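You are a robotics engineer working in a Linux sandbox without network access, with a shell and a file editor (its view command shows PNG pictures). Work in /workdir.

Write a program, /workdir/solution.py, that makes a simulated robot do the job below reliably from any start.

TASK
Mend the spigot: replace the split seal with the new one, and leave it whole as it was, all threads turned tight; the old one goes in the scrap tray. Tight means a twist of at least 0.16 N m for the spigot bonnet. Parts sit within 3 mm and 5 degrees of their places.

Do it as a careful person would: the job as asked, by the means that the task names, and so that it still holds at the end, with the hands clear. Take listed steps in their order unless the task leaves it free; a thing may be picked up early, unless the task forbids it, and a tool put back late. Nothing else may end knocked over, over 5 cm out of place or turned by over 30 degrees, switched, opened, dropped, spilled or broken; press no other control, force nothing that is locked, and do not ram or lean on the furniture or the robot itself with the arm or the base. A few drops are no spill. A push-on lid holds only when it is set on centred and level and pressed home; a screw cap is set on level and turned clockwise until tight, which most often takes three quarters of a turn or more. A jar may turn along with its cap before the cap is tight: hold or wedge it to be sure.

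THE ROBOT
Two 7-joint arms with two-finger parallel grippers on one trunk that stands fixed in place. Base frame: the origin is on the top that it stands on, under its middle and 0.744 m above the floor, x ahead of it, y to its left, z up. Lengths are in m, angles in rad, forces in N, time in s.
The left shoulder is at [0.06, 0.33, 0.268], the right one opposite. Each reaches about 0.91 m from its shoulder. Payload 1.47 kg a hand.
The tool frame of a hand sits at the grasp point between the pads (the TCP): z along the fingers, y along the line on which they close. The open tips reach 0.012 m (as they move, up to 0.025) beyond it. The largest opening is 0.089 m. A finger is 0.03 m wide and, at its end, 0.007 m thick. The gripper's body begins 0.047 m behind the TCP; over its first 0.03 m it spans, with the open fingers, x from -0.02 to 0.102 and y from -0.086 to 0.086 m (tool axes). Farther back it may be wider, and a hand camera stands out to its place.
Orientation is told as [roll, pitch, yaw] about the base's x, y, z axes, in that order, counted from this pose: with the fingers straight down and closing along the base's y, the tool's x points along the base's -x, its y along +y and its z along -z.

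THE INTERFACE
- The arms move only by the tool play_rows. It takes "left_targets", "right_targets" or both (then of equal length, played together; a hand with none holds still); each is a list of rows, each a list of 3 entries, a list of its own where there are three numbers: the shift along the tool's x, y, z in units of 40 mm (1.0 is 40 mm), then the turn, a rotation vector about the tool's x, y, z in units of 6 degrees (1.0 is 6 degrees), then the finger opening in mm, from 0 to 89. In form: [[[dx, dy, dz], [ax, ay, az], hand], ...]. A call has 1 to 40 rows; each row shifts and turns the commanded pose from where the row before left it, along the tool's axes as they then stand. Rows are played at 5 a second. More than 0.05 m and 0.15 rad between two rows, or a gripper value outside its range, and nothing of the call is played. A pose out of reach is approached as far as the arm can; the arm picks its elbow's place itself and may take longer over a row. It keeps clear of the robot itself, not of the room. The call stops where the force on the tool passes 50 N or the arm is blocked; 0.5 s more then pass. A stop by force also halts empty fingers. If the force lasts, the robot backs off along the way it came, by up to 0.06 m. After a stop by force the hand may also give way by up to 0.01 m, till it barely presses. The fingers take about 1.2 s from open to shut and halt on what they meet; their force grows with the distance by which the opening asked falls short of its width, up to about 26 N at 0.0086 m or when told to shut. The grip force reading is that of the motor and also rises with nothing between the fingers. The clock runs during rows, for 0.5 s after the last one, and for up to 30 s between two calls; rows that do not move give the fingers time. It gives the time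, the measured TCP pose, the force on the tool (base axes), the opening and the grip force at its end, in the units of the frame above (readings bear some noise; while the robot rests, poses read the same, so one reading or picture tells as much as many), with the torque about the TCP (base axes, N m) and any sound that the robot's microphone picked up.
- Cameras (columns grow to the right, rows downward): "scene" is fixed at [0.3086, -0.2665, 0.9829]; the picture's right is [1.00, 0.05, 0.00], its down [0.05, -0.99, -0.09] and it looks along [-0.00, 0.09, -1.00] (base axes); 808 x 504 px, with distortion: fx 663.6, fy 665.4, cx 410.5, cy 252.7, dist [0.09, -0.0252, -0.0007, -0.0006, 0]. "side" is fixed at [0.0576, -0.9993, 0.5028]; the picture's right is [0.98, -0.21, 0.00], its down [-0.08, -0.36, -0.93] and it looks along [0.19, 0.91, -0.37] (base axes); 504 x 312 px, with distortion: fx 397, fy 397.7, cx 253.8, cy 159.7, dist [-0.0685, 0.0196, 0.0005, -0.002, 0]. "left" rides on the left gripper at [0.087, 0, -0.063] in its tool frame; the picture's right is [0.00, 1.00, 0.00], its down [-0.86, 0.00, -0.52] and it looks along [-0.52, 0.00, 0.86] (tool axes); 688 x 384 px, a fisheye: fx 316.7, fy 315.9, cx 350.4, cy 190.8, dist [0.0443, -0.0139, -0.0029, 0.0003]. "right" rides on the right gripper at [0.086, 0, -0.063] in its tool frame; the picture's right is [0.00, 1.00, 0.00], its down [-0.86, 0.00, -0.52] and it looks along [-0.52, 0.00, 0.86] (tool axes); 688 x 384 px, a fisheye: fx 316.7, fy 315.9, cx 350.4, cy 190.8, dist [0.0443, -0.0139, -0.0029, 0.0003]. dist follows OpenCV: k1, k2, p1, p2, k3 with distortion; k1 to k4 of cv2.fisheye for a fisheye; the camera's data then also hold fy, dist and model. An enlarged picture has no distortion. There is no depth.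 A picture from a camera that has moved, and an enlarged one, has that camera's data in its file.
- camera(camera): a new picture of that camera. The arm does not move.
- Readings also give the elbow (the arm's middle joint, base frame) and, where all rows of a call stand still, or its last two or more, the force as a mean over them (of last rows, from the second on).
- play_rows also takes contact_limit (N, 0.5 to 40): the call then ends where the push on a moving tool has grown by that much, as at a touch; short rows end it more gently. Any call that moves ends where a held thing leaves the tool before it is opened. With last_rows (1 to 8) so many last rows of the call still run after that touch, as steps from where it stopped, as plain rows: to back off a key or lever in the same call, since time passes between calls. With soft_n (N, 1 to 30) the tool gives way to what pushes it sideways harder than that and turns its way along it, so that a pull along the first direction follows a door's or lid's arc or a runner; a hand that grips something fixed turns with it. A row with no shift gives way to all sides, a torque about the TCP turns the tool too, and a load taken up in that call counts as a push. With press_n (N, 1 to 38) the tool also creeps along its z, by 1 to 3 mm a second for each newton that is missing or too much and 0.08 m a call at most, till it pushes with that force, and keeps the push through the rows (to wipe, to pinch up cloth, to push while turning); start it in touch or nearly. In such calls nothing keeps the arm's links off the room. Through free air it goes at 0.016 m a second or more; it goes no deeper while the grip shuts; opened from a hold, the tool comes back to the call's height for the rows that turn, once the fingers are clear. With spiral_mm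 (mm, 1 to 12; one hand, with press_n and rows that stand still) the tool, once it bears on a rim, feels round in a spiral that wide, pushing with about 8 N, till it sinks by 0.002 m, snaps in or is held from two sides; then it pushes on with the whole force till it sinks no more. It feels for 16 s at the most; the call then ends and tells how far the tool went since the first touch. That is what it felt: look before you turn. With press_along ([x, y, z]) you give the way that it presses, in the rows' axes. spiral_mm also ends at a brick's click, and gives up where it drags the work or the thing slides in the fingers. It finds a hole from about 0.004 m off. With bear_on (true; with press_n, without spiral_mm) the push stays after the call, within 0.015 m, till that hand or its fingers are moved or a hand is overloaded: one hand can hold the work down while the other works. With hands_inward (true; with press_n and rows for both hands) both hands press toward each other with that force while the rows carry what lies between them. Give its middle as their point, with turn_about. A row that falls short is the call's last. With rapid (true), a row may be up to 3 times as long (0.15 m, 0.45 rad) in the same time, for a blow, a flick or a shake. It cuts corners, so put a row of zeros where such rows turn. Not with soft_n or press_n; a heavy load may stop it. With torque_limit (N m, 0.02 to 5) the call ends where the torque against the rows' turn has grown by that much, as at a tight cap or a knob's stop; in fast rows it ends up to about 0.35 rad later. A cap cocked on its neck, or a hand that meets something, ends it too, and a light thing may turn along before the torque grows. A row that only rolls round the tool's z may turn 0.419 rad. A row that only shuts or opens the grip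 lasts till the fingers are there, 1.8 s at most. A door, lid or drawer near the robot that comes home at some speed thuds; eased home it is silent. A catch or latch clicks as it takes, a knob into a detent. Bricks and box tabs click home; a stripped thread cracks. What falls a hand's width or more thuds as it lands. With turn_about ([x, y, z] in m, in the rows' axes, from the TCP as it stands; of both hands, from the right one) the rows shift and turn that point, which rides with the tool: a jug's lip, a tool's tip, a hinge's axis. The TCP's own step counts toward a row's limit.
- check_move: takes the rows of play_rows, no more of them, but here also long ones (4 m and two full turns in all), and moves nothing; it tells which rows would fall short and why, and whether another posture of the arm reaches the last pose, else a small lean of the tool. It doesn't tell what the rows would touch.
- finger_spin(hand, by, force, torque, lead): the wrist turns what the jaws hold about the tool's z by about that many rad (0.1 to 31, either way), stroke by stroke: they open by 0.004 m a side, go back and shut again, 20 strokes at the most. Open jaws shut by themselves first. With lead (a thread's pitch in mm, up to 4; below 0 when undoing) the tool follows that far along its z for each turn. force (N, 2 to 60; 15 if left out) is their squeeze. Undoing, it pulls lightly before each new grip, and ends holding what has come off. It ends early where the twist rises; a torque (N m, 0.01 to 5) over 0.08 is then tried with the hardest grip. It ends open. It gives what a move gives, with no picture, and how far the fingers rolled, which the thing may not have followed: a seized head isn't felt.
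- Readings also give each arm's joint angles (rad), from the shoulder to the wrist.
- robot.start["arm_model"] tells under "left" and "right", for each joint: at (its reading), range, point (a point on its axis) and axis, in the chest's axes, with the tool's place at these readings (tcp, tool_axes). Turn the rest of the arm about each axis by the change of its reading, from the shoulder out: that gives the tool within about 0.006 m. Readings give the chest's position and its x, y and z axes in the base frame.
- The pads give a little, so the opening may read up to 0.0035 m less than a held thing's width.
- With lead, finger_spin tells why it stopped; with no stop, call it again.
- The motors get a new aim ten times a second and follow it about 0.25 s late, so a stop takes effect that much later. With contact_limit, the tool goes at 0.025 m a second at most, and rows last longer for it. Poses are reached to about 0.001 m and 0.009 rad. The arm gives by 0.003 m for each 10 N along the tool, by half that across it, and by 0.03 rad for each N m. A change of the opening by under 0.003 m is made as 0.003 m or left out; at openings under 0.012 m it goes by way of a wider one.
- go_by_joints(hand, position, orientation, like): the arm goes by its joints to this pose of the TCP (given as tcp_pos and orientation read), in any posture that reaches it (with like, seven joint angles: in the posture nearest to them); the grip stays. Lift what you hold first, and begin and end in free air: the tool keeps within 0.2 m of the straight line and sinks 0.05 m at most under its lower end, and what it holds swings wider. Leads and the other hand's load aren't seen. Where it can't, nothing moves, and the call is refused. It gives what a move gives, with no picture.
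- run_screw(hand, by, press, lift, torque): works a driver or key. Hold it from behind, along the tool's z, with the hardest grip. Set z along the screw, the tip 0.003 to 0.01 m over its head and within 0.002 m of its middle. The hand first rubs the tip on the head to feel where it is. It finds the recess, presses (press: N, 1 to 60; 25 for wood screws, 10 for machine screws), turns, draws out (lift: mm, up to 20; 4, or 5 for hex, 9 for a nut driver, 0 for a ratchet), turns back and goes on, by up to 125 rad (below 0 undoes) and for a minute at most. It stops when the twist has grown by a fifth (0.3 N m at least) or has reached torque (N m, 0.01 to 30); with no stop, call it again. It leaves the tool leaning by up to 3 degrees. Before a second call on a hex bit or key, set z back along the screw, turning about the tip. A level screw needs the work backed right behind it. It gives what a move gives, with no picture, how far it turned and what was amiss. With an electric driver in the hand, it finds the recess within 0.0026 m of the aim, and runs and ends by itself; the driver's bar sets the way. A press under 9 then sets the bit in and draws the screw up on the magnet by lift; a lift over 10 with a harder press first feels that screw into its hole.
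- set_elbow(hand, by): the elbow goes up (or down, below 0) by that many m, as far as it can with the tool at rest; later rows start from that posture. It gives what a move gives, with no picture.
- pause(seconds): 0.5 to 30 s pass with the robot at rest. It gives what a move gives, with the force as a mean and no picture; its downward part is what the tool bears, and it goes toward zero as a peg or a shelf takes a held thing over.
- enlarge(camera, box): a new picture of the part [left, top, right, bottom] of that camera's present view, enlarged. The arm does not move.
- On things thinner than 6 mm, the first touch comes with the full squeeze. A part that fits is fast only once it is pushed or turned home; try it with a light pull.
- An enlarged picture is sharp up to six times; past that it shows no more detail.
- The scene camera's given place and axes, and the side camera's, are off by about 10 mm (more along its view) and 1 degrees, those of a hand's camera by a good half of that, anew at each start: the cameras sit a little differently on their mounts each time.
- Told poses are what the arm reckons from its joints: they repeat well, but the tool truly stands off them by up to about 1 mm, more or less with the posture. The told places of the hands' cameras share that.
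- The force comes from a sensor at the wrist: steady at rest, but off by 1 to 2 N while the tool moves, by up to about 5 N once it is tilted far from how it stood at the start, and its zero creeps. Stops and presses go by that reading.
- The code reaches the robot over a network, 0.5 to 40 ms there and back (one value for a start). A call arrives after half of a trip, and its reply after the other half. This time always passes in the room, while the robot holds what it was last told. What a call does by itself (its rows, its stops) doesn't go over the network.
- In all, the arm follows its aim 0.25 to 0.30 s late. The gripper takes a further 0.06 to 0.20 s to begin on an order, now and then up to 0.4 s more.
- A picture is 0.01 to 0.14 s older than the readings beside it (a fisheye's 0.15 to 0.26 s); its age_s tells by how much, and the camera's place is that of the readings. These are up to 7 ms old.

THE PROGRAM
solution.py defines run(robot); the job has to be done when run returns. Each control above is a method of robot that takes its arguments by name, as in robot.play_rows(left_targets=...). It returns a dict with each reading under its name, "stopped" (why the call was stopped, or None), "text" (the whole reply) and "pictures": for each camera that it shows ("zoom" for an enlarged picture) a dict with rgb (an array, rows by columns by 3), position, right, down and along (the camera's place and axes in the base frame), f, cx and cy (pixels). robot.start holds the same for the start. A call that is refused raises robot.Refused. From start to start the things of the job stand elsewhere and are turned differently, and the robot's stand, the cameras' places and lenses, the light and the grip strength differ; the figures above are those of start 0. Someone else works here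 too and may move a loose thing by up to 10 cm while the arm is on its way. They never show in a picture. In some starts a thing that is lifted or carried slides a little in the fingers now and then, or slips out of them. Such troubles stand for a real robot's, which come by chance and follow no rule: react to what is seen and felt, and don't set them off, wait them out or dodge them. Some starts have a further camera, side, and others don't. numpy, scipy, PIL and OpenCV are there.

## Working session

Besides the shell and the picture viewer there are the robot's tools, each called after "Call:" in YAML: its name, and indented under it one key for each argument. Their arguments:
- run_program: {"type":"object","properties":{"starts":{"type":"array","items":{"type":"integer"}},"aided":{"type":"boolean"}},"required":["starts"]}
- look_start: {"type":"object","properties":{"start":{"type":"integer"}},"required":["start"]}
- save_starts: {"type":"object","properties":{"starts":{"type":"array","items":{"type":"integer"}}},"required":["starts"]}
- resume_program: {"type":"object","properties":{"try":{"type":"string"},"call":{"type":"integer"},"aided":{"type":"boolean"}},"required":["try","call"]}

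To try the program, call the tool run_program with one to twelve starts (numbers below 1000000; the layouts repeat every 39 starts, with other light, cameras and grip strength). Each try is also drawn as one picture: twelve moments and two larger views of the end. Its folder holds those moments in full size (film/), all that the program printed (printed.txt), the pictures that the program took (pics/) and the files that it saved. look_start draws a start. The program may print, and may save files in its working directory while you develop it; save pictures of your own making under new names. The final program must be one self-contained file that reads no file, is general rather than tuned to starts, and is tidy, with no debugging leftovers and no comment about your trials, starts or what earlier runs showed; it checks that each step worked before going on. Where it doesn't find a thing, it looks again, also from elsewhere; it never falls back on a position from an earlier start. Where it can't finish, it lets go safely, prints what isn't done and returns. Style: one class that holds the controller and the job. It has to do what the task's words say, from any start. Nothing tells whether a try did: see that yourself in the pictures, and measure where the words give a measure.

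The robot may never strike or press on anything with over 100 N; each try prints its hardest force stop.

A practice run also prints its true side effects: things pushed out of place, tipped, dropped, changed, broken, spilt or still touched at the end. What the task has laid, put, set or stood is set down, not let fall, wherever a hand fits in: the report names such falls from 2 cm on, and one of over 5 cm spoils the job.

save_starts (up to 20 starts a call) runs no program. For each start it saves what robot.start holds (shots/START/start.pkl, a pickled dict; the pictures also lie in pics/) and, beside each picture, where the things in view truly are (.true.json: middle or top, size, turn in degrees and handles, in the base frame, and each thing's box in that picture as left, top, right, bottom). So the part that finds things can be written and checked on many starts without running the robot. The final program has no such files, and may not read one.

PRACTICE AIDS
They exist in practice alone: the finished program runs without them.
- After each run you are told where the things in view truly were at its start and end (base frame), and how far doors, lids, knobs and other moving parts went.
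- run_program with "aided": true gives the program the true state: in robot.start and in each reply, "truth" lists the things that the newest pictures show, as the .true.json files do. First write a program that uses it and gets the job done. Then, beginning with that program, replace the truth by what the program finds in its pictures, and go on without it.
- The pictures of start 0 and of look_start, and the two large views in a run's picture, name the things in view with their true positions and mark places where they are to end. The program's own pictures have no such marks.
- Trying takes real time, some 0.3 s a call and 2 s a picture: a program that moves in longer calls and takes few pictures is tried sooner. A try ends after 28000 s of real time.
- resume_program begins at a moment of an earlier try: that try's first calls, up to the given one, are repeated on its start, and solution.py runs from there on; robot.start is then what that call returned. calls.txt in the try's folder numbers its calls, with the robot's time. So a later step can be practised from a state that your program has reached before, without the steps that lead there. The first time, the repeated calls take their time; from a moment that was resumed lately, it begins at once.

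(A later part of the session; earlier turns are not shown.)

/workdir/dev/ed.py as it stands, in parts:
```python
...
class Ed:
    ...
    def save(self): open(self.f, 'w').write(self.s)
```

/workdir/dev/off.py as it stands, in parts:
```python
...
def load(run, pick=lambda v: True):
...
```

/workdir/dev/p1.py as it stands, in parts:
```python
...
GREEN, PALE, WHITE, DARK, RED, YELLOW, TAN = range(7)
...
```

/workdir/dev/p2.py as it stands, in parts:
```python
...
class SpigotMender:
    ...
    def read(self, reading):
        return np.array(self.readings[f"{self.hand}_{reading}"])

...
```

```bash
cd /workdir && sed -n 481,1030p dev/p2.py
```

```text
    def in_tray(self, point):
        return "tray" in self.poses and bool((abs(carry(inv(self.poses["tray"]), point)[:2]) < (0.04, 0.05)).all())

    def floor(self, point):
        """Height of the table, or of the tray's floor or the spigot's plate, under a point."""
        x, y, _ = carry(inv(self.poses["spigot"]), point)
        return self.table + 0.004 * (self.in_tray(point) or (-0.03 < x < 0.085 and abs(y) < 0.044))

    def rests(self, name, fallen=False):
        """The ways in which a thing can stand on a level top, or lie there if it has fallen."""
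        if not fallen:
            headings = {"tray": angles(12) / 2, "bonnet": angles(16)}.get(name, [0.0])
            return [frame(turn=heading * UP) for heading in headings]
        sides = []
        for roll in angles(8 if name == "bonnet" else 1):
            tilted = [frame(turn=(0, tilt, 0)) @ frame(turn=roll * UP) for tilt in np.arange(1.45, 2.1, 0.01)]
            tilted = [moved(pose, -carry(pose, SHAPES[name].points)[:, 2].min() * UP) for pose in tilted]
            sides.append(min(tilted, key=lambda pose: carry(pose, 0.49 * PARTS[name].height * UP)[2]))
        return [frame(turn=angle * UP) @ side for angle in angles(24) for side in sides]

    def sightings(self, name, view, centre, radius, expected):
        """Poses (with how well they fit, the best first) at which a view shows a loose thing."""
        def refine(pose, tilt=0.0):
            tilt = max(tilt, 0.2 * (lies(pose) and name == "bonnet"))
            turn = 0.2 * (lies(pose) or "seal" not in name)
            if name in PARTS:
                lowest = carry(pose, SHAPES[name].points)[:, 2].min()
                pose = moved(pose, (self.floor(carry(pose, 0.012 * UP)) - lowest) * UP)
            return self.measure(name, view, pose, [0.005, 0.005, 0, tilt, tilt, turn])[::-1]

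        found = [refine(pose) for pose in expected]
        centre = np.r_[centre[:2], self.table]
        for fallen in (False, True)[:1 + (name in PARTS)]:
            if all(fit < 0.8 for fit, _ in found):
                count = (12 if fallen else 40) if name == "new seal" else 4
                guesses = spot(view, SHAPES[name], self.rests(name, fallen), centre, radius, count)
                found += [refine(pose) for _, pose in guesses[:6]]
        found.sort(key=lambda pair: -pair[0])
        if name in PARTS and found and found[0][0] < FOUND[name]:  # it may rest tipped on some edge
            found += [(fit - 0.1, pose) for fit, pose in (refine(pose, 0.2) for _, pose in found[:6])]
        return sorted(found, key=lambda pair: -pair[0])

    def confirm(self, name, pose):
        """Notes the thing's pose if an enlarged picture shows it about there. Returns whether it does."""
        model = SHAPES[name]
        mark = carry(pose, model.mark)
        view = self.look(mark, 0.1 + model.mark_size)
        fit, pose = self.sightings(name, view, mark, 0.03 + model.mark_size / 2, [pose])[0]
        unmoved = name in self.poses and abs(pose - self.poses[name])[:3, 2:].max() < 0.003
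        found = fit > FOUND[name] - 0.12 * unmoved
        if found:
            self.poses[name] = pose
        return found

    def sight(self, name, centre):
        """Looks for a thing around a place, from where the hand is. Returns whether it was found."""
        view, last = self.look(), self.poses.get(name)
        fitted = last is not None and self.on_spigot(name)
        if fitted and self.shows_on_spigot(name, view):
            return True
        tried = []
        for fit, pose in self.sightings(name, view, centre, 0.3, [] if fitted or last is None else [last]):
            mark = carry(pose, SHAPES[name].mark)
            if fit > 0.35 and len(tried) < 3 and all(norm(mark - other) > 0.02 for other in tried):
                tried.append(mark)
                if self.confirm(name, pose):
                    return True
        dropped_there = last is not None and norm((last - self.poses["spigot"])[:2, 3]) < 0.03
        if dropped_there and self.shows_on_spigot(name, view):
            self.poses[name] = moved(self.poses["spigot"], PARTS[name].home * UP)
            return True
        return False

    def shows_on_spigot(self, name, view):
        height, span = (0.125, 0.01) if name == "bonnet" else (RIM, 0.006)
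        points = self.poses["spigot"][:3, 3] + height * UP + grid(0.001, span, span, 0)
        return colour_of(view, points, SHAPES[name].colour).mean() > 0.25

    def shows_in_tray(self):
        """Whether the hand camera shows the split seal's colour inside the tray."""
        points = carry(self.poses["tray"], grid(0.001, 0.04, 0.05, 0) + 0.015 * UP)
        return colour_of(self.look(), points, TAN).mean() > 0.02

    def locate(self, name):
        """Finds a thing anew: where it was last seen, then from higher up, then all around."""
        spigot, held = self.poses["spigot"][:3, 3], self.held
        last = np.r_[self.poses.get(name, self.poses["spigot"])[:2, 3], self.table]
        around = [p for p in np.vstack([last + 0.15 * circle(5), last + 0.33 * circle(8)])
                  if self.look_up(self.room, np.linspace(spigot, p)).min() > -0.015]
        swivels = []
        for point, height in [(last, 0.2), (last, 0.3), (spigot, 0.3)] + [(p, 0.34) for p in around]:
            try:
                swivels.append(self.hover(point, height, swivels[-2:]))
            except RuntimeError:
                if self.held != held:
                    raise
            if self.sight(name, point):
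                return
        raise RuntimeError(f"the {name} is nowhere to be seen")

    def get_ready(self, name, *places):
        """Finds a part, with the arm that suits both it and the places where it is needed."""
        self.locate(name)
        if self.choose_arm(name, *places):
            self.measure_spigot()
            self.locate(name)

    # ------------------------------------------------------------ picking and placing

    def grips(self, name, pose, leans=(0,), endwise=False):
        """Tool poses that take a part as it stands or lies."""
        part = PARTS[name]
        turns = np.radians([70, 90, 110, -70, -90, -110] if endwise else [0, 180])
        headings = bearing(pose[:3, 2]) + turns if lies(pose) else bearing(pose[:3, 0]) + angles(48)
        poses = []
        for heading, lean in product(headings, np.radians(leans)):
            turn = frame(turn=heading * UP) @ DOWNWARD @ frame(turn=(0, lean, 0))
            slant = norm(np.cross(turn[:3, 2], pose[:3, 2]))
            tips = carry(pose, ((part.tips_lying if lies(pose) else part.tips) + 0.015 * slant) * UP)
            if endwise:
                tips = carry(pose, part.height / 2 * UP) + 0.015 * turn[:3, 2]
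            if lies(pose):
                tips[2] = self.floor(tips) + 0.003 + 0.015 * abs(np.sin(lean))
            poses.append(moved(turn, tips) @ frame(-tip_reach(part.width) * UP))
        return np.array(poses)

    def open_for(self, name):
        """Opens the fingers for a loose part. Returns the grips on it, and what speaks against each.

        A grip along the part's axis is best. One by its two ends serves where it lies in a cramped place.
        """
        pose, part = self.poses[name], PARTS[name]
        self.set_fingers(part.width + 0.02)
        if not lies(pose):
            goals = self.grips(name, pose, np.linspace(-37.5, 37.5, 11))
            return goals, 3 * slants(inv(pose) @ goals)
        goals, endwise = (self.grips(name, pose, range(-60, 61, 10), way) for way in (False, True))
        if self.effort(goals, [name]).min() < self.effort(endwise, [name]).min() + 0.7:
            return goals, slants(goals) if name == "split seal" else 0.5 * slants(inv(pose) @ goals)
        self.set_fingers(part.height + 0.02)
        return endwise, 0.5 * slants(endwise) + abs(endwise[:, :3, 0] @ pose[:3, 2])

    def lower(self, goal):
        if self.line(goal, 0.005, contact_limit=6):
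            raise RuntimeError("the hand touched something on its way down")

    def close_on(self, name):
        self.set_fingers(0.0)
        part, in_hand = PARTS[name], inv(self.tool()) @ self.poses[name]
        if abs(self.read("finger_gap") - (part.height if abs(in_hand[1, 2]) > 0.7 else part.width)) > 0.004:
            raise RuntimeError(f"the fingers did not close on the {name}")
        in_hand[1, 3] = -in_hand[1, 2] * part.height / 2  # the fingers centre the part
        self.held, self.in_hand = name, in_hand

    def release(self):
        """Opens the fingers just clear of the part, where it is."""
        if abs(self.aim - self.tool())[2, 3] > 0.003:
            self.line(self.tool())  # unbends the arm, so that it does not spring
        if self.held:
            self.poses[self.held], self.held = self.tool() @ self.in_hand, None
        self.set_fingers(min(0.089, round(float(self.read("finger_gap")) + 0.016, 3)))

    def pick_up(self, name, cost=lambda goals: 0.0):
        """Takes a loose part, once a close look confirms its place; cost adds to the rating of the grips."""
        part = PARTS[name]
        ends = np.outer([0, part.height], UP)
        for _ in range(3):
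            before = carry(self.poses[name], ends)
            goals, costs = self.open_for(name)
            goal = self.approach(goals, costs + cost(goals), part.height - part.tips + 0.025, [name])
            if not self.confirm(name, self.poses[name]):
                break
            shifts = carry(self.poses[name], ends) - before
            if norm(shifts, axis=1).max() < 0.003:
                self.lower(moved(goal, shifts.mean(0)))
                self.close_on(name)
                return self.rise()
        raise RuntimeError(f"the {name} is no longer where it was")

    def check_hold(self):
        """Looks whether the part has slid down in the fingers, and allows for it. Returns how far."""
        tool = self.tool()
        pose = tool @ self.in_hand
        view = self.look(carry(pose, PARTS[self.held].height / 2 * UP), 0.11)
        fits = [self.measure(self.held, view, moved(pose, -slide * UP), [0.0001, 0.001, 0.003, 0, 0, 0], tool)
                for slide in (0, 0.003, 0.006, 0.009, 0.012)]
        seen, fit = max(fits, key=lambda pair: pair[1])
        slide = pose[2, 3] - seen[2, 3]
        slide *= slide > 0.0015 and fit > 0.12
        self.in_hand = inv(tool) @ moved(pose, -slide * UP)
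        return slide

    def fetch(self, name, most_slant, cost=lambda goals: 0.0):
        """Takes a part for the spigot; one that lies, or can only be taken aslant, is first stood elsewhere."""
        for _ in range(4):
            self.pick_up(name, cost)
            if slants(self.in_hand) < most_slant:
                return
            self.put_on_table()
            self.get_ready(name, "spigot", "spigot")
        raise RuntimeError(f"the {name} cannot be taken from above")

    def holds_at(self, point, rest=np.eye(4)):
        """Tool poses that rest the held part on a point in this way, turned to all headings."""
        return np.array([frame(point, angle * UP) for angle in angles(48)]) @ rest @ inv(self.in_hand)

    def set_down(self, goal):
        """Lowers the held part till it touches, lets go and lifts the hand."""
        self.lower(moved(goal, 0.018 * UP))
        if not self.line(moved(goal, -0.01 * UP), 0.0015, contact_limit=3):
            raise RuntimeError(f"the {self.held} met nothing to stand on")
        self.release()
        self.rise()

    def free_spots(self):
        """Places on the bare table near the spigot with room around them, the best first."""
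        points = self.cells[::3, ::3].reshape(-1, 3)
        points = points[norm(points - self.poses["spigot"][:3, 3], axis=1) < 0.35]
        posts = self.posts()
        space = np.minimum(self.look_up(0.005 * distance_transform_edt(self.bare), points),
                           (norm(points[:, None, :2] - posts[:, :2], axis=2) - posts[:, 2]).min(1))
        points, space = points[space > 0.03], space[space > 0.03]
        costs = norm(points - self.poses["spigot"][:3, 3], axis=1) + 12 * np.maximum(0.075 - space, 0)
        for swivel in np.linspace(-1.9, 1.9, 5):
            stances = np.c_[points + 0.027 * UP, np.tile([swivel, 0, 0], (len(points), 1))]
            costs += 0.2 * np.minimum(self.strain(self.poses_of(stances)), 1.5)
        spots = []
        for point in points[np.argsort(costs)]:
            if all(norm(point - other) > 0.04 for other in spots):
                spots.append(point)
        return spots[:6]

    def ways_to_put(self, point):
        """Tool poses that put the held part on a point, and what speaks against each.

        A part held well aslant may be let go a little tipped, for it rights itself. One that was found
        lying may be laid down again, so that the next grip can come from its top end.
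        """
        name, found = self.held, self.poses[self.held]
        axis = unit(np.cross(self.in_hand[2, :3], -UP))
        for tip in [0.0, 0.13, 0.26] if slants(self.in_hand) > 0.55 else [0.0]:
            for goal in self.holds_at(point, frame(PARTS[name].radius * np.sin(tip) * UP, tip * axis)):
                yield goal, tip
        if lies(found):
            for goal in self.holds_at(point, moved(found, -np.r_[found[:2, 3], self.floor(found[:3, 3])])):
                yield goal, 0.7 + 0.3 * self.strain(self.grips(name, goal @ self.in_hand, (-60, 60))).min()

    def put_on_table(self):
        """Puts the held part on a spot that the hand camera shows to be bare."""
        for _ in range(6):
            options = [(goal, cost + 0.06 * rank) for rank, point in enumerate(self.free_spots())
                       for goal, cost in self.ways_to_put(point)]
            if not options:
                break
            goal = self.approach(*map(np.array, zip(*options)), 0.09)
            view, point = self.look(), np.r_[(goal @ self.in_hand)[:2, 3], self.table]
            pixels = project(view, carry(inv(view.pose), point + grid(0.004, 0.024, 0.024, 0)))
            if (colour_at(view, pixels, GREEN) + ~in_picture(view, pixels)).mean() > 0.7:
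                return self.set_down(goal)
            self.bare &= norm(self.cells - point, axis=-1) > 0.03
        raise RuntimeError(f"there is no free place for the {self.held}")

    def put_in_tray(self):
        for _ in range(4):
            self.locate("tray")
            tray = self.poses["tray"]
            goals = self.poses_over(carry(tray, 0.004 * UP))
            for goal in goals:
                outline = carry(goal @ self.in_hand, SHAPES[self.held].points[::5]) - goal[:3, 3]
                goal[:3, 3] -= [*outline[:, :2].mean(0), outline[:, 2].min()]
            goal = self.approach(goals, 2 * slants(goals), 0.06)
            if self.confirm("tray", tray) and norm((self.poses["tray"] - tray)[:3, 3]) < 0.01:
                return self.set_down(goal)
        raise RuntimeError("the tray is no longer where it was")

    # ------------------------------------------------------------ working at the spigot

    def foot_height(self):
        return (self.tool() @ self.in_hand)[2, 3] - self.table

    def swivel_range(self):
        """The swivels between which the open hand can turn where it is."""
        stance, ends = self.stances_of(self.aim)[0], []
        opening, self.opening = self.opening, 0.058
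        for way in (-1, 1):
            swivels = stance[3] + way * np.arange(0, max(0.1, 2.6 - way * stance[3]), 0.15)
            poses = self.poses_of([np.r_[stance[:3], swivel, stance[4:]] for swivel in swivels])
            gaps = self.clearance(poses, [*PARTS, "spigot"])
            count = min(self.reachable_rows(poses), np.cumprod(gaps >= min(0.0, gaps[0])).sum())
            ends.append(swivels[max(0, count - 2)])
        self.opening, self.widest_range = opening, max(self.widest_range, ends, key=np.ptp)
        return ends

    def spin(self, angle, step=0.35, **limit):
        """Turns the hand about the spigot's axis, anticlockwise; a held bonnet follows its thread."""
        count = int(abs(angle) / step) + 1
        axis = frame(self.poses["spigot"][:3, 3])
        lead = PITCH / TURN * UP * (self.held is not None)
        return self.play([axis @ frame(lead * a, a * UP) @ inv(axis) @ self.aim
                          for a in np.linspace(0, angle, count + 1)[1:]], **limit)

    def regrip_bonnet(self, swivel):
        """Lets go of the bonnet, turns back to this swivel and takes hold again."""
        if self.held:
            self.release()
        self.spin(swivel - self.swivel())
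        self.correct_aim()
        height = self.poses["bonnet"][2, 3] + BONNET.tips + tip_reach(BONNET.width)
        self.line(self.poses_of([*self.poses["spigot"][:2, 3], height, self.swivel(), 0, 0])[0])
        self.close_on("bonnet")

    def feel_axis(self):
        """Corrects the spigot's place by where a grip on one of its parts has drawn the hand."""
        tool, spigot = self.tool(), self.poses["spigot"]
        across = tool[:3, 1] * [1, 1, 0]
        self.poses["spigot"] = moved(spigot, 0.6 * across * np.clip(across @ (tool - spigot)[:3, 3], -0.003, 0.003))

    def reach_for(self, name):
        """Puts the open fingers around a part that is on the spigot, where the hand has most room to turn."""
        part, ignore = PARTS[name], [*PARTS, "neck"]
        self.poses[name][:2, 3] = self.poses["spigot"][:2, 3]
        self.set_fingers(part.width + 0.016)
        goals = self.grips(name, self.poses[name])
        swivels = self.stances_of(goals)[:, 3]
        costs = np.minimum(self.strain(goals, ignore), 1) + 0.15 * (np.clip(swivels, *self.widest_range) != swivels)
        costs = gaussian_filter(costs, 5, mode="wrap")
        self.lower(self.approach(goals, costs, part.height - part.tips + 0.015, ignore))

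    def reach_for_turning(self):
        self.reach_for("bonnet")
        low, high = self.swivel_range()
        if high - low < 0.25:
            raise RuntimeError("the hand has no room to turn")
        return low, high

    def press_stem(self, force):
        """Presses shut fingers on the seal in the neck. Returns how far above its seat it then is."""
        self.set_fingers(0.0)
        top = self.poses["spigot"][:3, 3] + (SEAL.home + SEAL.height + tip_reach(0.0)) * UP
        poses = self.poses_over(top)
        goal = self.approach(poses[slants(poses) < 0.01], 0.0, 0.035, [*PARTS, "neck"])
        if not self.line(moved(goal, -0.008 * UP), 0.002, contact_limit=3):
            raise RuntimeError("there is no seal in the neck")
        if force:
            self.push(top[2] - 0.004, force)
            self.line(self.tool())
        height = self.tool()[2, 3] - top[2]
        self.rise(0.16)
        return height

    def feel_height(self):
        """Corrects all heights, and with them the hand camera's, by a touch on the seated split seal."""
        error = np.clip(self.press_stem(0), -0.004, 0.004)
        self.poses = {name: moved(pose, error * UP) for name, pose in self.poses.items()}
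        self.poses["split seal"] = moved(self.poses["spigot"], SEAL.home * UP)
        self.table = self.cells[..., 2] = self.table + error
        self.mounts[self.hand] = self.mounts[self.hand] @ frame(-error * self.lens.on_tool[2, :3])

    def pull_seal(self, name):
        self.poses[name] = moved(self.poses["spigot"], (SEAL.home + self.press_stem(0)) * UP)
        self.reach_for(name)
        self.close_on(name)
        self.feel_axis()
        self.push(self.aim[2, 3] + RIM - self.foot_height(), PRESS)
        if self.foot_height() < RIM - 0.003:
            raise RuntimeError(f"the {name} does not come out")
        self.rise()

    def enter(self, goal):
        """Sets the held part into or over the neck, feeling for the way in, and leaves it lightly pressed."""
        goal = moved(goal, self.check_hold() * UP)
        above = (RIM + 0.009 + self.table - (goal @ self.in_hand)[2, 3]) * UP
        for offset in [0 * UP, *0.0013 * circle(6)]:
            self.lower(moved(goal, offset + above))
            self.line(moved(goal, offset - 0.006 * UP), 0.001, contact_limit=5)
            self.push(goal[2, 3] - 0.006, 8)
            self.line(self.tool())
            if self.foot_height() < RIM - 0.002:
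                return self.push(goal[2, 3] - 0.006, 3)
            self.line(moved(goal, offset + above))
        raise RuntimeError(f"the {self.held} does not pass the spigot's rim")

    def unscrew(self):
        low, high = self.reach_for_turning()
        for _ in range(int(5 * TURN / (high - low)) + 1):
            self.regrip_bonnet(low)
            self.feel_axis()
            self.spin(high - low)
            if not self.line(moved(self.aim, 0.008 * UP), 0.001, contact_limit=7):
                return self.rise()
            self.feel_axis()
        raise RuntimeError("the bonnet does not come off its thread")

    def tighten(self):
        """Turns the held bonnet clockwise: briskly while it is loose, then in small steps till it is tight."""
        low, high = self.swivel_range()
        first = min(0.8, self.swivel() - low)
        self.spin(-first)
        self.release()
        if high - low < 1.2:
            self.rise()
            low, high = self.reach_for_turning()
        zero, left, snug, twists = self.read("torque")[2], THREAD - first, False, []
        while left > -2 * TURN and len(twists) < 40:
            if not self.held or self.swivel() < low + 0.03:
                self.regrip_bonnet(min(high, low + 1.0) if snug else high)
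            before = self.swivel()
            if snug:
                self.spin(-0.03)
            else:
                angle, step = (left - 1.0, 0.35) if left > 1.05 else (1.8, 0.05)
                snug = self.spin(-min(angle, before - low), step, torque_limit=0.2)
                self.feel_axis()
            left -= before - self.swivel()
            twist = self.read("torque")[2] - zero
            snug = snug or twist > 0.1
            twists += [twist] if snug else []
            if twist > FIRM or twist > TIGHT and (left < 0.015 or np.sum(np.array(twists) > TIGHT) > 10):
                return
        raise RuntimeError("the bonnet does not get tight")

    # ------------------------------------------------------------ the job

    def survey(self):
        if self.lever_heading is None:
            self.find_spigot()
            self.choose_arm("new seal", "tray", "spigot", "spigot", "spigot")
        self.measure_spigot()
        self.get_ready("new seal", "tray", "spigot", "spigot", "spigot")

    def take_off_bonnet(self):
        self.locate("bonnet")
        if self.on_spigot("bonnet"):
            self.unscrew()
            self.put_on_table()

    def scrap_split_seal(self):
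        name = "split seal"
        if name not in self.poses:
            self.feel_height()
        self.locate("tray")
        if self.on_spigot(name) or not self.shows_in_tray():
            self.get_ready(name, "tray")
            if self.on_spigot(name):
                self.pull_seal(name)
            else:
                self.pick_up(name)
            self.put_in_tray()
            self.locate("tray")
            if not self.shows_in_tray():
                raise RuntimeError("the split seal is not in the tray")

    def seat_new_seal(self):
        name = "new seal"
        self.get_ready(name, "spigot", "spigot")
        if not self.on_spigot(name):
            self.fetch(name, 0.42)
            seat = self.poses["spigot"][:3, 3] + SEAL.home * UP
            self.enter(self.approach(self.holds_at(seat), 0.0, 0.06, ["neck"]))
            self.push(self.holds_at(seat)[0, 2, 3] + 0.002, PRESS)
            if self.foot_height() > RIM - 0.015:
                raise RuntimeError("the new seal does not go into the neck")
            self.release()
            self.rise(0.16)
        if all(self.press_stem(force) > 0.002 for force in (20, PRESS)):
            self.pull_seal(name)
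            raise RuntimeError("the new seal does not go home")

    def screw_on_bonnet(self):
        name = "bonnet"
        self.get_ready(name, "spigot", "spigot")
        if self.on_spigot(name):  # left there loose or askew
            self.take_off_bonnet()
            self.locate(name)

        def start():
            """Where to set the bonnet on, so that its lever ends as it was."""
            return frame(self.poses["spigot"][:3, 3] + THREAD_START * UP, (self.lever_heading + THREAD) * UP)

        def cost(goals):
            """A good grip lies on two of the bonnet's twelve flats and suits the arm at the spigot."""
            grips = inv(self.poses[name]) @ goals
            strains = np.where(slants(grips) < 0.05, self.strain(start() @ grips, [*PARTS, "neck"]), 1)
            return strains + 1.2 * abs(np.cos(6 * bearing(grips[:, :3, 1]))) * (slants(grips) < 0.7)

        self.fetch(name, 0.05, cost)
        self.enter(self.approach([start() @ inv(self.in_hand)], 0.0, 0.05, [*PARTS, "neck"]))
        self.tighten()
        self.release()
        self.rise(0.2)
        self.check_bonnet()

    def check_bonnet(self):
        home = frame(self.poses["spigot"][:3, 3] + BONNET.home * UP, self.lever_heading * UP)
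        view = self.look(carry(home, 0.02 * UP), 0.15)
        seen, fit = max((self.measure("bonnet", view, home @ turn, [0.001, 0.001, 0.004, 0, 0, 0.2])
                         for turn in self.rests("bonnet")), key=lambda pair: pair[1])
        error = inv(home) @ seen
        if fit < 0.5 or error[2, 3] > 0.003 or abs(bearing(error[:3, 0])) > np.radians(4):
            raise RuntimeError("the bonnet does not sit as it did before")

    def let_go(self):
        """Leaves the hand empty and above the work. A part that is fast on the spigot stays there."""
        if self.held:
            self.line(self.tool())
            if self.foot_height() > RIM or not self.line(moved(self.aim, 0.02 * UP), 0.002, contact_limit=4):
                self.rise()
                self.put_on_table()
        if self.opening == 0:
            self.release()
        if self.hand:
            self.rise()

    def withdraw(self):
        """Takes the hand clear of the work. A part that found no better place is set down where it is."""
        if self.held:
            self.line(moved(self.aim, -self.foot_height() * UP), 0.003, contact_limit=3)
            self.release()
        if self.hand:
            self.rise(0.3)

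    def attempt(self, tries, *actions):
        """Runs the actions, afresh after any trouble. Returns whether they went through."""
        for _ in range(tries):
            try:
                for action in actions:
                    action()
                return True
            except RuntimeError as trouble:
                print(f"Trouble: {trouble}")
                self.shunned.append(self.last_goal)
        return False

    def run(self):
        steps = [("find the spigot and the new seal", self.survey),
                 ("take the bonnet off", self.take_off_bonnet),
                 ("put the split seal in the scrap tray", self.scrap_split_seal),
                 ("seat the new seal", self.seat_new_seal),
                 ("screw the bonnet on tight", self.screw_on_bonnet),
                 ("see that the split seal is still in the tray", self.scrap_split_seal)]
        while steps and self.attempt(6, self.let_go, steps[0][1]):
            steps.pop(0)
        self.attempt(2, self.let_go)
        self.attempt(2, self.withdraw)
        print("Not done: " + "; ".join(what for what, _ in steps) if steps else "The spigot is mended.")


def run(robot):
    SpigotMender(robot).run()
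```

```bash
cd /workdir && cat dev/dbg.py dev/h_drop.py dev/sum.sh dev/sum2.sh dev/ed.py dev/off.py
```

```text
# ===== debug wrapper
import time, traceback, pickle, functools
np.set_printoptions(precision=4, suppress=True, linewidth=220, legacy="1.25")
def log(*a):
    open("log.txt", "a").write(" ".join(str(x) for x in a) + "\n")
def mm(v): return (np.asarray(v) * 1000).round(1)
_fit = fit_edges
def fit_edges(views, arrange, spread, *a):
    x, share = _fit(views, arrange, spread, *a)
    if len(x) != 6: log("      fit", mm(x), round(share, 2))
    return x, share
class Dbg(SpigotMender):
    truth = {}; n = 0; views = []; arms = []
    def call(self, control, **kw):
        try: r = super().call(control, **kw)
        except RuntimeError as e:
            log("   REFUSED", e); raise
        Dbg.n += 1
        for t in r.get("truth") or []:
            if "centre" in t: self.truth[t["name"]] = dict(t, at=Dbg.n)
        h = self.hand
        if control == "check_move":
            if "short" in r["text"]: log(f"   #{self.n} check", re.sub(r"(\d+), [\d, ]+", r"\1.. ", r["text"], 1)[:170])
        elif control not in ("camera", "enlarge"):
            opt = {k: v for k, v in kw.items() if "targets" not in k and k not in ("hand", "position", "orientation")}
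            st = self.stances_of(self.tool())[0]
            self.arms.append(dict(n=self.n, hand=h, flipped=self.flipped, tool=self.tool(), elbow=r[h + "_elbow"], joints=r[h + "_joint angles"], leant="leant" in r["text"]))
            extra = " | ".join(l for l in r["text"].split("\n") if not l.startswith(("left_", "right_", "chest", "t:")) and "joints allow" not in l)
            extra = re.sub(r"stopped in row (\d+) \(\w+ hand\): (the force on the tool changed by as much as was asked|the torque grew by the amount asked)[^|]*", r"STOP\1 ", extra)
            log(f"   #{self.n} t={r['t']} n={len(kw.get(h + '_targets', []))} {opt or ''} xy={mm(st[:2])} h={mm(st[2] - self.table)} sw={st[3]:.2f} ln={norm(st[4:]):.2f} F={r[h + '_ft_force']} Tz={r[h + '_torque'][2]} gap={mm(r[h + '_finger_gap'])} gf={r[h + '_grasp_force']} {extra[:200]}")
        else:
            self.pic = next(iter(r["pictures"].values()))
        return r
    def tru(self, name):
        t = self.truth.get({"bonnet": "spigot bonnet", "tray": "scrap tray"}.get(name, name))
        return t if t and t["at"] == Dbg.n else None
    def err(self, name, pose):
        t = self.tru(name)
        if not t: return ""
        c = carry(pose, (PARTS[name].height / 2 if name in PARTS else 0.011) * UP)
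        return f"ERR {mm(c - t['centre'])} yaw {np.degrees(wrap(bearing(pose[:3, 0]) - np.radians(t['yaw']))):.0f} truetilt {t.get('tilt')}"
    def look(self, *a, **k):
        v = super().look(*a, **k)
        self.views.append(dict(n=self.n, pic={k: x for k, x in self.pic.items() if k != "rgb"}, key=int(self.pic["rgb"].sum()), tool=self.tool(), gap=float(self.read("finger_gap")), mount=inv(v.told) @ v.pose,
                               poses={k: p.copy() for k, p in self.poses.items()}, held=self.held, in_hand=self.in_hand, table=self.table, hand=self.hand, flipped=self.flipped, truth={k: t for k, t in self.truth.items() if t["at"] == Dbg.n}))
        return v
    def sightings(self, name, view, centre, radius, expected):
        t0 = time.time(); f = super().sightings(name, view, centre, radius, expected)
        self.views[-1].setdefault("asks", []).append((name, np.array(centre), radius, expected))
        log(f"   #{self.n} sight {name} r={radius}", [round(a, 2) for a, _ in f[:4]], *((mm(f[0][1][:3, 3]), "tilt", round(np.degrees(np.arccos(np.clip(f[0][1][2, 2], -1, 1)))), self.err(name, f[0][1])) if f else (self.tru(name),)), f"{time.time() - t0:.1f}s")
        return f
    def check_hold(self):
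        before, name = self.in_hand, self.held
        slide = super().check_hold(); t = self.tru(name); mid = PARTS[name].height / 2 * UP
        self.views[-1]["hold"] = True
        log(f"   #{self.n} hold {name} slide", mm(slide), *(("TRUE-shift", mm(carry(inv(self.tool()), t["centre"]) - carry(before, mid)), "tilt", t["tilt"]) if t else ()))
        return slide
    def measure(self, *a):
        out = super().measure(*a); self.fits.append(out); return out
    fits = []
    def check_bonnet(self):
        self.fits = []
        try: super().check_bonnet()
        finally:
            out = max(self.fits, key=lambda p: p[1])
            log(f"   #{self.n} FINAL bonnet dz", mm(out[0][2, 3] - self.table - BONNET.home), "dyaw", np.degrees(wrap(bearing(out[0][:3, 0]) - self.lever_heading)).round(1), "fit", round(out[1], 2), self.err("bonnet", out[0]))
    def measure_spigot(self):
        super().measure_spigot()
        log("   SPIGOT", mm(self.poses["spigot"][:3, 3]), self.err("bonnet", self.poses["bonnet"]), "mount", mm(self.mounts[self.hand][:3, 3]), self.hand, self.flipped)
    def feel_axis(self):
        super().feel_axis(); log("      axis", mm(self.poses["spigot"][:2, 3]))
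def traced(name):
    def f(self, *a, **k):
        if name != "shows_on_spigot": log(name, *[x for x in a if isinstance(x, (str, int))])
        try: out = getattr(SpigotMender, name)(self, *a, **k)
        except RuntimeError as e:
            log("!!", name, e); raise
        if out is not None and name in ("swivel_range", "choose_arm", "shows_on_spigot", "shows_in_tray", "press_stem"): log("   ->", name, np.round(np.array(out, float), 4))
        if name == "enter": log("   -> enter foot", mm(self.foot_height()))
        return out
    return f
for _n in "survey choose_arm locate pick_up set_down put_on_table swivel_range unscrew take_off_bonnet scrap_split_seal seat_new_seal screw_on_bonnet press_stem pull_seal tighten enter shows_on_spigot shows_in_tray put_in_tray".split():
    if hasattr(SpigotMender, _n): setattr(Dbg, _n, traced(_n))
def run(robot):
    m = Dbg(robot)
    try: m.run()
    except Exception:
        log(traceback.format_exc()); print(traceback.format_exc()[-200:])
    pickle.dump(dict(arms=m.arms, views=m.views, bare=m.bare, room=m.room, origin=None if m.cells is None else m.cells[0, 0], poses=m.poses, shoulders=m.shoulders), open("dbg.pkl", "wb"))

COUNT = 4
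def _run(self):
    if not self.attempt(3, self.survey): return
    sp = self.poses["spigot"][:3, 3]
    rng = np.random.default_rng(int(1e5 * sp[0]) % 1000)
    self.attempt(2, lambda: self.locate("tray"))
    NAME = "bonnet" if min(norm(sp[:2] - q) for q in ([.26, -.196], [.237, -.173], [.263, -.124])) < 0.003 else "new seal"
    if NAME == "bonnet" and not self.attempt(4, self.let_go, self.take_off_bonnet): return
    p0 = self.poses[NAME][:3, 3].copy()
    def get():
        self.get_ready(NAME, "spigot", "spigot"); self.fetch(NAME, 0.05 if NAME == "bonnet" else 0.42); self.check_hold()
    for k in range(COUNT + 1):
        n0 = Dbg.n
        ok = self.attempt(4, self.let_go, get)
        log("RESULT", k, ok, Dbg.n - n0)
        if not ok or k == COUNT: break
        for _ in range(200):
            a = rng.uniform(0, TURN); p = p0 + rng.uniform(0.0, 0.1) * np.array([np.cos(a), np.sin(a), 0])
            posts = self.posts(); d = (norm(posts[:, :2] - p[:2], axis=1) - posts[:, 2]).min()
            if (0.03 if NAME == "bonnet" else 0.015) < d < (0.1 if NAME == "bonnet" else 0.04) and self.look_up(self.room, p[None])[0] > 0.04: break
        poses = self.poses_over(p + (0.07 if NAME == "bonnet" else 0.045) * UP, 0.02 if NAME == "bonnet" else 0.04); leans = slants(poses)
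        try: self.approach(poses[leans > 0.5], 0.3 * rng.random((leans > 0.5).sum()))
        except RuntimeError: pass
        self.held = None; self.poses[NAME] = frame([*self.aim[:2, 3], self.table]); self.release(); log("DROP", mm(p))
    self.attempt(2, self.let_go); self.attempt(2, self.withdraw)
Dbg.run = _run
#!/bin/sh
for r in "$@"; do echo "== $r"; python - "$r" <<'P'
import re,sys
L=open(sys.argv[1]+'/log.txt').read().split('\n'); o=[]
for l in L:
    if 'SPIGOT' in l: o.append('S'+' '.join((re.findall(r'ERR (\[.*?\])',l) or [''])[0].split())+' '+' '.join(l.split()[-2:]))
    elif ' hold ' in l: o.append('hold '+' '.join(l.split('slide')[1].replace('TRUE-shift','').split()))
    elif 'FINAL' in l: o.append(' '.join(l.split('bonnet')[1].split('ERR')[0].split()))
    elif '-> press' in l: o.append('p%.1f'%(1000*float(l.split()[-1])))
    elif '-> enter' in l: o.append('e'+l.split()[-1])
    elif '-> swivel' in l: a,b=map(float,re.findall(r'-?[\d.]+',l.split('range')[1])); o.append('sw%.1f'%(b-a))
    elif ' sight ' in l and 'r=0.3' not in l: o.append('z'+l.split('sight ')[1][0]+re.findall(r'\[([\d.]*)',l)[0])
    elif 'leant' in l: o.append('LEANT')
    elif l.startswith('!!') or 'Error' in l: o.append('\n'+l[:150]+'\n')
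print(' | '.join(o))
P
done
#!/bin/sh
for r in "$@"; do echo "== $r"; python - "$r" <<'P'
import re,sys
L=open(sys.argv[1]+'/log.txt').read().split('\n'); o=[]; last=''
for i,l in enumerate(L):
    if ' hold ' in l: o.append('hold '+' '.join(l.split('slide')[1].replace('TRUE-shift','').split()))
    elif l.startswith('RESULT'): o.append(l+'\n')
    elif l.startswith('set_down'): o.append('set ln='+[x for k in L[i:i+3] for x in re.findall(r'ln=([\d.]+)',k)][0])
    elif '-> choose_arm 1' in l: o.append('ARM')
    elif 'gf=2' in l and 'gf=0' in last: o.append('grip'+re.findall(r'gap=([\d.]+)',l)[0]+'/'+re.findall(r'ln=([\d.]+)',l)[0])
    elif ' sight ' in l and 'r=0.3' not in l:
        m=re.search(r'tilt (\d+) ERR \[(.*?)\].*truetilt (\w+)',l)
        o.append(l.split()[0]+l.split('sight ')[1][0]+re.findall(r'\[([\d.]*)',l)[0]+(' t%s/%s e%.0f'%(m[1],m[3],sum(float(x)**2 for x in m[2].split())**.5) if m else ''))
    elif 'leant' in l: o.append('LEANT')
    elif l.startswith('!!') or 'Error' in l: o.append(l[:70])
    if 'gf=' in l: last=l
print('\n'.join(x[:700] for x in ' | '.join(o).split('\n')[1:]))
P
done
import re
class Ed:
    def __init__(self, f): self.f = f; self.s = open(f).read()
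    def sub(self, old, new, count=1):
        assert old in self.s, old
        self.s = self.s.replace(old, new, count); return self
    def method(self, name, new):
        m = re.search(r"    def %s\(.*?(?=\n    def |\n    # ---|\n\ndef run)" % name, self.s, re.S)
        assert m, name
        self.s = self.s[:m.start()] + (new.strip("\n") + "\n" + self.s[m.end():] if new else self.s[m.end() + 1:]); return self
    def function(self, name, new):
        m = re.search(r"^def %s\(.*?(?=\n\n\n|\n\Z)" % name, self.s, re.S | re.M)
        assert m, name
        self.s = self.s[:m.start()] + new.strip("\n") + self.s[m.end():]; return self
    def save(self): open(self.f, 'w').write(self.s)
"""Offline replay of a run's views."""
import glob, pickle, sys, os
import numpy as np, cv2
from PIL import Image
np.set_printoptions(precision=4, suppress=True, linewidth=200, legacy="1.25")
exec(open('/workdir/dev/p1.py').read() + open('/workdir/dev/p2.py').read())
def mm(v): return (np.asarray(v) * 1000).round(1)
TN = {"bonnet": "spigot bonnet", "tray": "scrap tray"}
def load(run, pick=lambda v: True):
    d = pickle.load(open(run + '/dbg.pkl', 'rb'))
    files = sorted([f for f in glob.glob(run + '/pics/*.png') if not os.path.basename(f).startswith('000')], key=lambda f: int(os.path.basename(f).split('_')[0]))
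    cache = 'tmp/keys_' + os.path.basename(run) + '.pkl'
    if not os.path.exists(cache):
        keys = {}
        for f in files:
            rgb = np.array(Image.open(f).convert('RGB')); keys[int(rgb.sum())] = f, table_colour(np.log(rgb.astype(np.float32) + 6))
        pickle.dump(keys, open(cache, 'wb'))
    keys = pickle.load(open(cache, 'rb')); green = None
    for v in d['views']:
        if v.get('key') not in keys: continue
        f, g = keys[v['key']]
        if v['pic'].get('model'): green = g
        if not pick(v): continue
        rgb = np.array(Image.open(f).convert('RGB'))
        view = make_view(dict(v['pic'], rgb=rgb), v['mount'], green); view.rgb = rgb; view.file = f
        view.fingers = (finger_shape(v['gap']), v['tool'])
        m = SpigotMender.__new__(SpigotMender)
        m.poses = dict(v['poses']); m.held = v['held']; m.in_hand = v['in_hand']; m.table = v['table']; m.hand = v['hand']; m.flipped = v.get('flipped')
        m.tool = lambda v=v: v['tool']; m.look = lambda *a, view=view, **k: view; m.shoulders = d.get('shoulders')
        yield m, view, v
def draw(view, model, pose, others=(), img=None, col=(255, 0, 255), s=1):
    img = cv2.resize(view.rgb, None, fx=s, fy=s, interpolation=cv2.INTER_CUBIC) if img is None else img
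    p = inv(view.pose) @ pose
    seen, outline = visible_edges(model, p, others)
    for q, o in zip(edge_pixels(view, model, p, seen)[0], outline):
        cv2.circle(img, tuple(int(x) for x in ((q + .5) * s - .5).round()), 1, col if o else (0, 255, 255), -1)
    return img
```

```bash
cd /workdir && ls runs | tail -8; dev/sum2.sh runs/034_start0 runs/034_start26 | cut -c1-900; grep -n "put_on_table" -A14 runs/034_start26/log.txt | sed -n 20,75p | cut -c1-220
```

```text
032_start22
032_start26
033_start17
033_start20
034_start0
034_start26
034_start36
034_start4
== runs/034_start0
 | #96b0.93 t0/0 e0 | #100b0.92 t0/0 e1 | grip39.9/0.00 | hold 0.0 [ 1.2 0.1 -0. ] tilt 0 | RESULT 1 True 15
 | #114b0.82 t103/102 e1 | #118b1.0 t102/102 e1 | grip38.4/0.35 | set ln=0.35 | #134b0.97 t102/102 e1 | #138b0.95 t102/102 e1 | grip38.8/1.05 | set ln=0.61 | #154b0.92 t0/0 e0 | #158b0.93 t0/0 e1 | grip39.6/0.00 | hold -0.0 [ 0.1 -0.3 -0.1] tilt 0 | RESULT 2 True 55
 | #172b0.72 t105/106 e2 | #176b0.93 t105/106 e1 | grip38.4/0.00 | set ln=0.00 | #192b0.99 t106/106 e1 | #196b0.93 t106/106 e1 | grip38.8/1.05 | set ln=0.53 | #212b0.95 t0/0 e1 | #216b0.93 t0/0 e0 | grip39.6/0.00 | hold -0.0 [ 0.3 -0.4 -0.3] tilt 0 | RESULT 3 True 55
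 | #230b0.18 t102/113 e197 | #234b1.0 t113/113 e1 | #238b1.0 t113/113 e1 | grip38.4/0.00 | set ln=0.00 | #254b0.96 t112/113 e1 | #258b1.0 t113/113 e1 | grip38.4/0.35 | set ln=0.35 | #274b0.97 t113/113 e1 | #278b0.99 t113/113 e0 | grip38.4/0.87 | !! put_on_table there is no free place for the bonnet | !! put_on_table there is no free place for the bonnet | !! put_on_table there is no free place for the bonnet | !! put_on_table there is no free place for the bonnet | RESULT 4 False 148
 | !! put_on_table there is no free place for the bonnet | !! put_on_table there is no free place for the bonnet
== runs/034_start26
 | #99b0.93 t101/100 e1 | #103b0.96 t100/100 e1 | grip38.8/0.35 | set ln=0.35 | #119b0.96 t100/100 e1 | #123b0.99 t100/100 e1 | grip38.4/0.53 | !! put_on_table there is no free place for the bonnet | !! put_on_table there is no free place for the bonnet | !! put_on_table there is no free place for the bonnet | !! put_on_table there is no free place for the bonnet | RESULT 1 False 115
 | !! put_on_table there is no free place for the bonnet | !! put_on_table there is no free place for the bonnet
115-   #111 t=171.7 n=17 {'contact_limit': 6} xy=[256.6  -4.8] h=49.4 sw=-0.00 ln=0.35 F=[2.0, 0.7, -1.1] Tz=-0.01 gap=38.4 gf=27.7 
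116-   #112 t=175.2 n=21 {'contact_limit': 3} xy=[254.5  -6.1] h=31.3 sw=0.00 ln=0.35 F=[-0.3, 0.4, 0.1] Tz=0.0 gap=38.4 gf=28.1 STOP15 
117-   #113 t=176.8 n=3  xy=[254.5  -6.1] h=31.3 sw=0.00 ln=0.35 F=[-0.2, 0.5, -0.2] Tz=-0.01 gap=54.0 gf=0.1 
118-   #115 t=179.8 n=12  xy=[254.7  -6.6] h=175.1 sw=0.00 ln=0.35 F=[-0.2, 0.6, -0.1] Tz=0.0 gap=54.0 gf=0.0 
119-locate bonnet
120-   #117 t=181.4 n=5  xy=[267.1 -28.6] h=200.1 sw=0.00 ln=0.00 F=[0.4, 0.4, -0.1] Tz=0.01 gap=54.0 gf=0.0 
121-   #118 sight bonnet r=0.3 [0.9] [267.9 -29.5  19.1] tilt 98 ERR [0.1 0.4 0.8] yaw -36 truetilt 100 0.0s
122-   #119 sight bonnet r=0.038 [0.96, 0.77, 0.68, 0.56] [267.2 -29.2  19.8] tilt 100 ERR [-0.4  0.6  0.4] yaw -36 truetilt 100 1.2s
123-choose_arm bonnet spigot spigot
124-   -> choose_arm 0.0
125-pick_up bonnet
126-   #120 t=184.2 n=3  xy=[267.  -28.6] h=200.1 sw=0.00 ln=0.00 F=[0.3, 0.4, -0.2] Tz=0.01 gap=60.0 gf=0.1 
--
132:put_on_table
133-   #129 t=197.4 n=4  xy=[253.5  -4.4] h=120.0 sw=-0.02 ln=0.52 F=[-0.3, 0.6, -0.2] Tz=0.0 gap=38.4 gf=27.8 
134-   #132 t=201.4 n=15  xy=[192.   55.7] h=119.9 sw=-0.99 ln=0.52 F=[0.2, 0.5, -0.5] Tz=0.03 gap=38.4 gf=27.6 
135-   #135 t=205.5 n=15  xy=[253.2  -4.3] h=120.4 sw=-0.03 ln=0.53 F=[0.0, 0.0, -0.7] Tz=-0.01 gap=38.4 gf=28.1 
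136-   #138 t=212.1 n=28  xy=[287.2  51.2] h=120.5 sw=2.04 ln=0.53 F=[0.2, 0.3, -0.1] Tz=0.02 gap=38.4 gf=28.2 
137-   #141 t=214.3 n=6  xy=[185.9  80.1] h=120.2 sw=2.39 ln=0.52 F=[0.2, 0.5, -0.1] Tz=0.02 gap=38.4 gf=27.2 
138-   #144 t=216.5 n=6  xy=[283.6  37.5] h=120.5 sw=1.94 ln=0.53 F=[-0.2, 0.3, -0.4] Tz=0.0 gap=38.4 gf=27.5 
139:!! put_on_table there is no free place for the bonnet
140-   #146 t=217.8 n=3  xy=[283.6  37.5] h=120.5 sw=1.94 ln=0.53 F=[-0.3, 0.4, 0.0] Tz=-0.02 gap=38.4 gf=27.8 
141-   #148 t=219.6 n=6  xy=[283.4  37.7] h=175.1 sw=1.94 ln=0.53 F=[-0.5, 0.0, -0.4] Tz=-0.02 gap=38.4 gf=27.7 
142:put_on_table
143-   #150 t=221.7 n=6  xy=[185.7  80.4] h=120.2 sw=2.39 ln=0.53 F=[0.0, -0.1, 0.0] Tz=0.03 gap=38.4 gf=28.6 
144-   #153 t=230.5 n=39  xy=[311.8  86. ] h=120.3 sw=-1.35 ln=0.53 F=[-0.2, 0.4, 0.0] Tz=0.05 gap=38.4 gf=27.8 
145-   #156 t=232.8 n=6  xy=[258.   -8.5] h=120.3 sw=-1.34 ln=0.52 F=[-0.2, 0.5, -0.2] Tz=0.05 gap=38.4 gf=27.5 
146-   #159 t=241.6 n=39  xy=[166.7  36. ] h=121.1 sw=2.38 ln=0.53 F=[-0.3, 0.3, -0.6] Tz=-0.02 gap=38.4 gf=27.9 
147-   #162 t=248.3 n=28  xy=[284.2  -3.9] h=120.3 sw=-0.09 ln=0.53 F=[0.1, 0.5, -0.6] Tz=-0.02 gap=38.4 gf=28.2 
148-   #165 t=251.6 n=11  xy=[287.4 104.3] h=120.5 sw=-0.94 ln=0.53 F=[-0.1, -0.3, -0.2] Tz=0.01 gap=38.4 gf=28.1 
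149:!! put_on_table there is no free place for the bonnet
150-   #167 t=252.9 n=3  xy=[287.3 104.3] h=120.4 sw=-0.94 ln=0.53 F=[-0.2, -0.3, -0.2] Tz=0.02 gap=38.4 gf=28.3 
151-   #169 t=254.7 n=6  xy=[287.2 104.5] h=175.2 sw=-0.94 ln=0.53 F=[0.8, 0.1, -0.7] Tz=-0.05 gap=38.4 gf=27.6 
152:put_on_table
153-   #171 t=257.9 n=11  xy=[253.6  -4.1] h=120.0 sw=-0.03 ln=0.52 F=[0.0, 0.2, -0.3] Tz=-0.01 gap=38.4 gf=27.8 
154-   #174 t=262.0 n=15  xy=[192.2  55.9] h=120.2 sw=-1.00 ln=0.52 F=[0.2, 0.1, -0.2] Tz=0.02 gap=38.4 gf=28.5 
155-   #177 t=264.7 n=8  xy=[289.5 -11.2] h=120.2 sw=-1.53 ln=0.52 F=[0.0, 0.1, -0.6] Tz=0.04 gap=38.4 gf=27.9 
156-   #180 t=267.4 n=8  xy=[192.1  56. ] h=119.9 sw=-1.00 ln=0.53 F=[0.1, 0.0, -0.4] Tz=0.01 gap=38.4 gf=28.3 
157-   #183 t=269.7 n=6  xy=[288.1  -8.1] h=120.0 sw=-1.41 ln=0.53 F=[0.0, 0.4, -0.5] Tz=0.05 gap=38.4 gf=27.5 
158-   #186 t=272.0 n=6  xy=[191.8  55.8] h=120.3 sw=-1.00 ln=0.52 F=[0.1, 0.1, 0.0] Tz=0.02 gap=38.4 gf=27.7 
159:!! put_on_table there is no free place for the bonnet
160-   #188 t=273.3 n=3  xy=[192.   55.7] h=120.3 sw=-1.00 ln=0.52 F=[0.1, 0.0, -0.3] Tz=0.02 gap=38.4 gf=27.6 
161-   #190 t=275.1 n=6  xy=[191.7  55.9] h=174.9 sw=-1.00 ln=0.53 F=[-0.2, 0.0, -0.4] Tz=0.03 gap=38.4 gf=27.9 
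162:put_on_table
163-   #192 t=277.3 n=6  xy=[288.2  -8.5] h=120.1 sw=-1.40 ln=0.53 F=[0.0, -0.1, -0.3] Tz=0.01 gap=38.4 gf=27.8 
164-   #195 t=286.0 n=38  xy=[164.1   7.4] h=120.3 sw=2.28 ln=0.53 F=[0.4, 0.3, -0.7] Tz=0.02 gap=38.4 gf=27.8 
165-   #198 t=292.5 n=27  xy=[253.3  -3.4] h=120.6 sw=-0.02 ln=0.52 F=[0.1, 0.0, -0.4] Tz=-0.01 gap=38.4 gf=27.9 
166-   #201 t=296.9 n=17  xy=[315.3  99.1] h=120.0 sw=-1.52 ln=0.52 F=[-0.1, 0.6, -0.5] Tz=0.04 gap=38.4 gf=28.0 
167-   #204 t=301.4 n=17  xy=[254.2  -3.8] h=120.2 sw=-0.03 ln=0.53 F=[0.1, 0.1, -0.6] Tz=-0.01 gap=38.4 gf=28.0 
168-   #207 t=307.9 n=27  xy=[163.9   7.3] h=120.5 sw=2.28 ln=0.52 F=[0.2, 0.2, -0.7] Tz=0.02 gap=38.4 gf=28.5 
169:!! put_on_table there is no free place for the bonnet
170-RESULT 1 False 115
171-   #209 t=309.2 n=3  xy=[163.9   7.3] h=120.6 sw=2.28 ln=0.52 F=[0.2, 0.3, -0.5] Tz=0.02 gap=38.4 gf=27.1 
172-   #211 t=311.0 n=6  xy=[164.3   7.2] h=175.2 sw=2.28 ln=0.52 F=[0.4, 0.4, -0.2] Tz=0.02 gap=38.4 gf=28.0 
173:put_on_table
174-   #213 t=317.4 n=27  xy=[254.1  -3.9] h=120.9 sw=-0.03 ln=0.52 F=[0.2, 0.2, -0.1] Tz=-0.02 gap=38.4 gf=28.0 
```

```bash
cd /workdir && cat tmp/t5.py
```

```text
exec(open('/workdir/dev/off.py').read())
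ims=[]; W=int(os.environ.get('W',300)); C=1500//W
for spec in sys.argv[1:]:
    run, n, name = spec.split(':'); n=int(n); name={'n':'new seal','s':'split seal','b':'bonnet','t':'tray'}[name]
    for m, view, v in load('runs/'+run.replace('_','_start'), lambda v: v['n']==n):
        t = v['truth'].get(TN.get(name,name))
        _, centre, radius, *exp = [a for a in v['asks'] if a[0]==name][0]
        exp = exp[0] if exp else [m.poses[name]] if name in m.poses and not m.on_spigot(name) else []
        f = m.sightings(name, view, centre, radius, exp); print(spec, [(round(a,2), mm(p[:3,3])) for a,p in f[:1]], t and (t['centre'], t['tilt']))
        pose = f[0][1] if f else frame(t['centre'])
        mid = carry(pose, 0.02*UP) if 'TRUE' not in os.environ else np.array(t['centre'])
        size = (0.2 if name=='tray' else 0.07)*view.focal[0]/norm(mid-view.pose[:3,3]); s = W/size
        c = (project(view, carry(inv(view.pose), mid))*s).astype(int)
        img = draw(view, SHAPES[name], pose, m.in_front(view,name), s=s)
        img = np.pad(img, ((500,500),(500,500),(0,0)))[c[1]+500-W//2:c[1]+500+W//2, c[0]+500-W//2:c[0]+500+W//2].copy()
        cv2.putText(img, f"{spec} {f[0][0] if f else 0:.2f}", (4,14), 0, 0.5, (255,0,0)); ims.append(img)
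while len(ims)%C and len(ims)>C: ims.append(0*ims[0])
Image.fromarray(np.vstack([np.hstack(ims[i:i+C]) for i in range(0,len(ims),C)])).save('tmp/m.png')
```

```bash
cd /workdir && cat > tmp/t12.py <<'E'
exec(open('/workdir/dev/off.py').read())
ims=[]
for spec in sys.argv[1:]:
    run, n = spec.split(':'); n=int(n)
    for m, view, v in load('runs/'+run.replace('_','_start'), lambda v: v['n']==n):
        g=(view.classes[...,GREEN]*255).astype(np.uint8)
        ims.append(np.hstack([view.rgb, np.dstack([g,g,g])]))
Image.fromarray(np.vstack(ims)).save('tmp/m.png')
E
python tmp/t12.py 034_26:130 034_26:139
```

```text
(no output)
```

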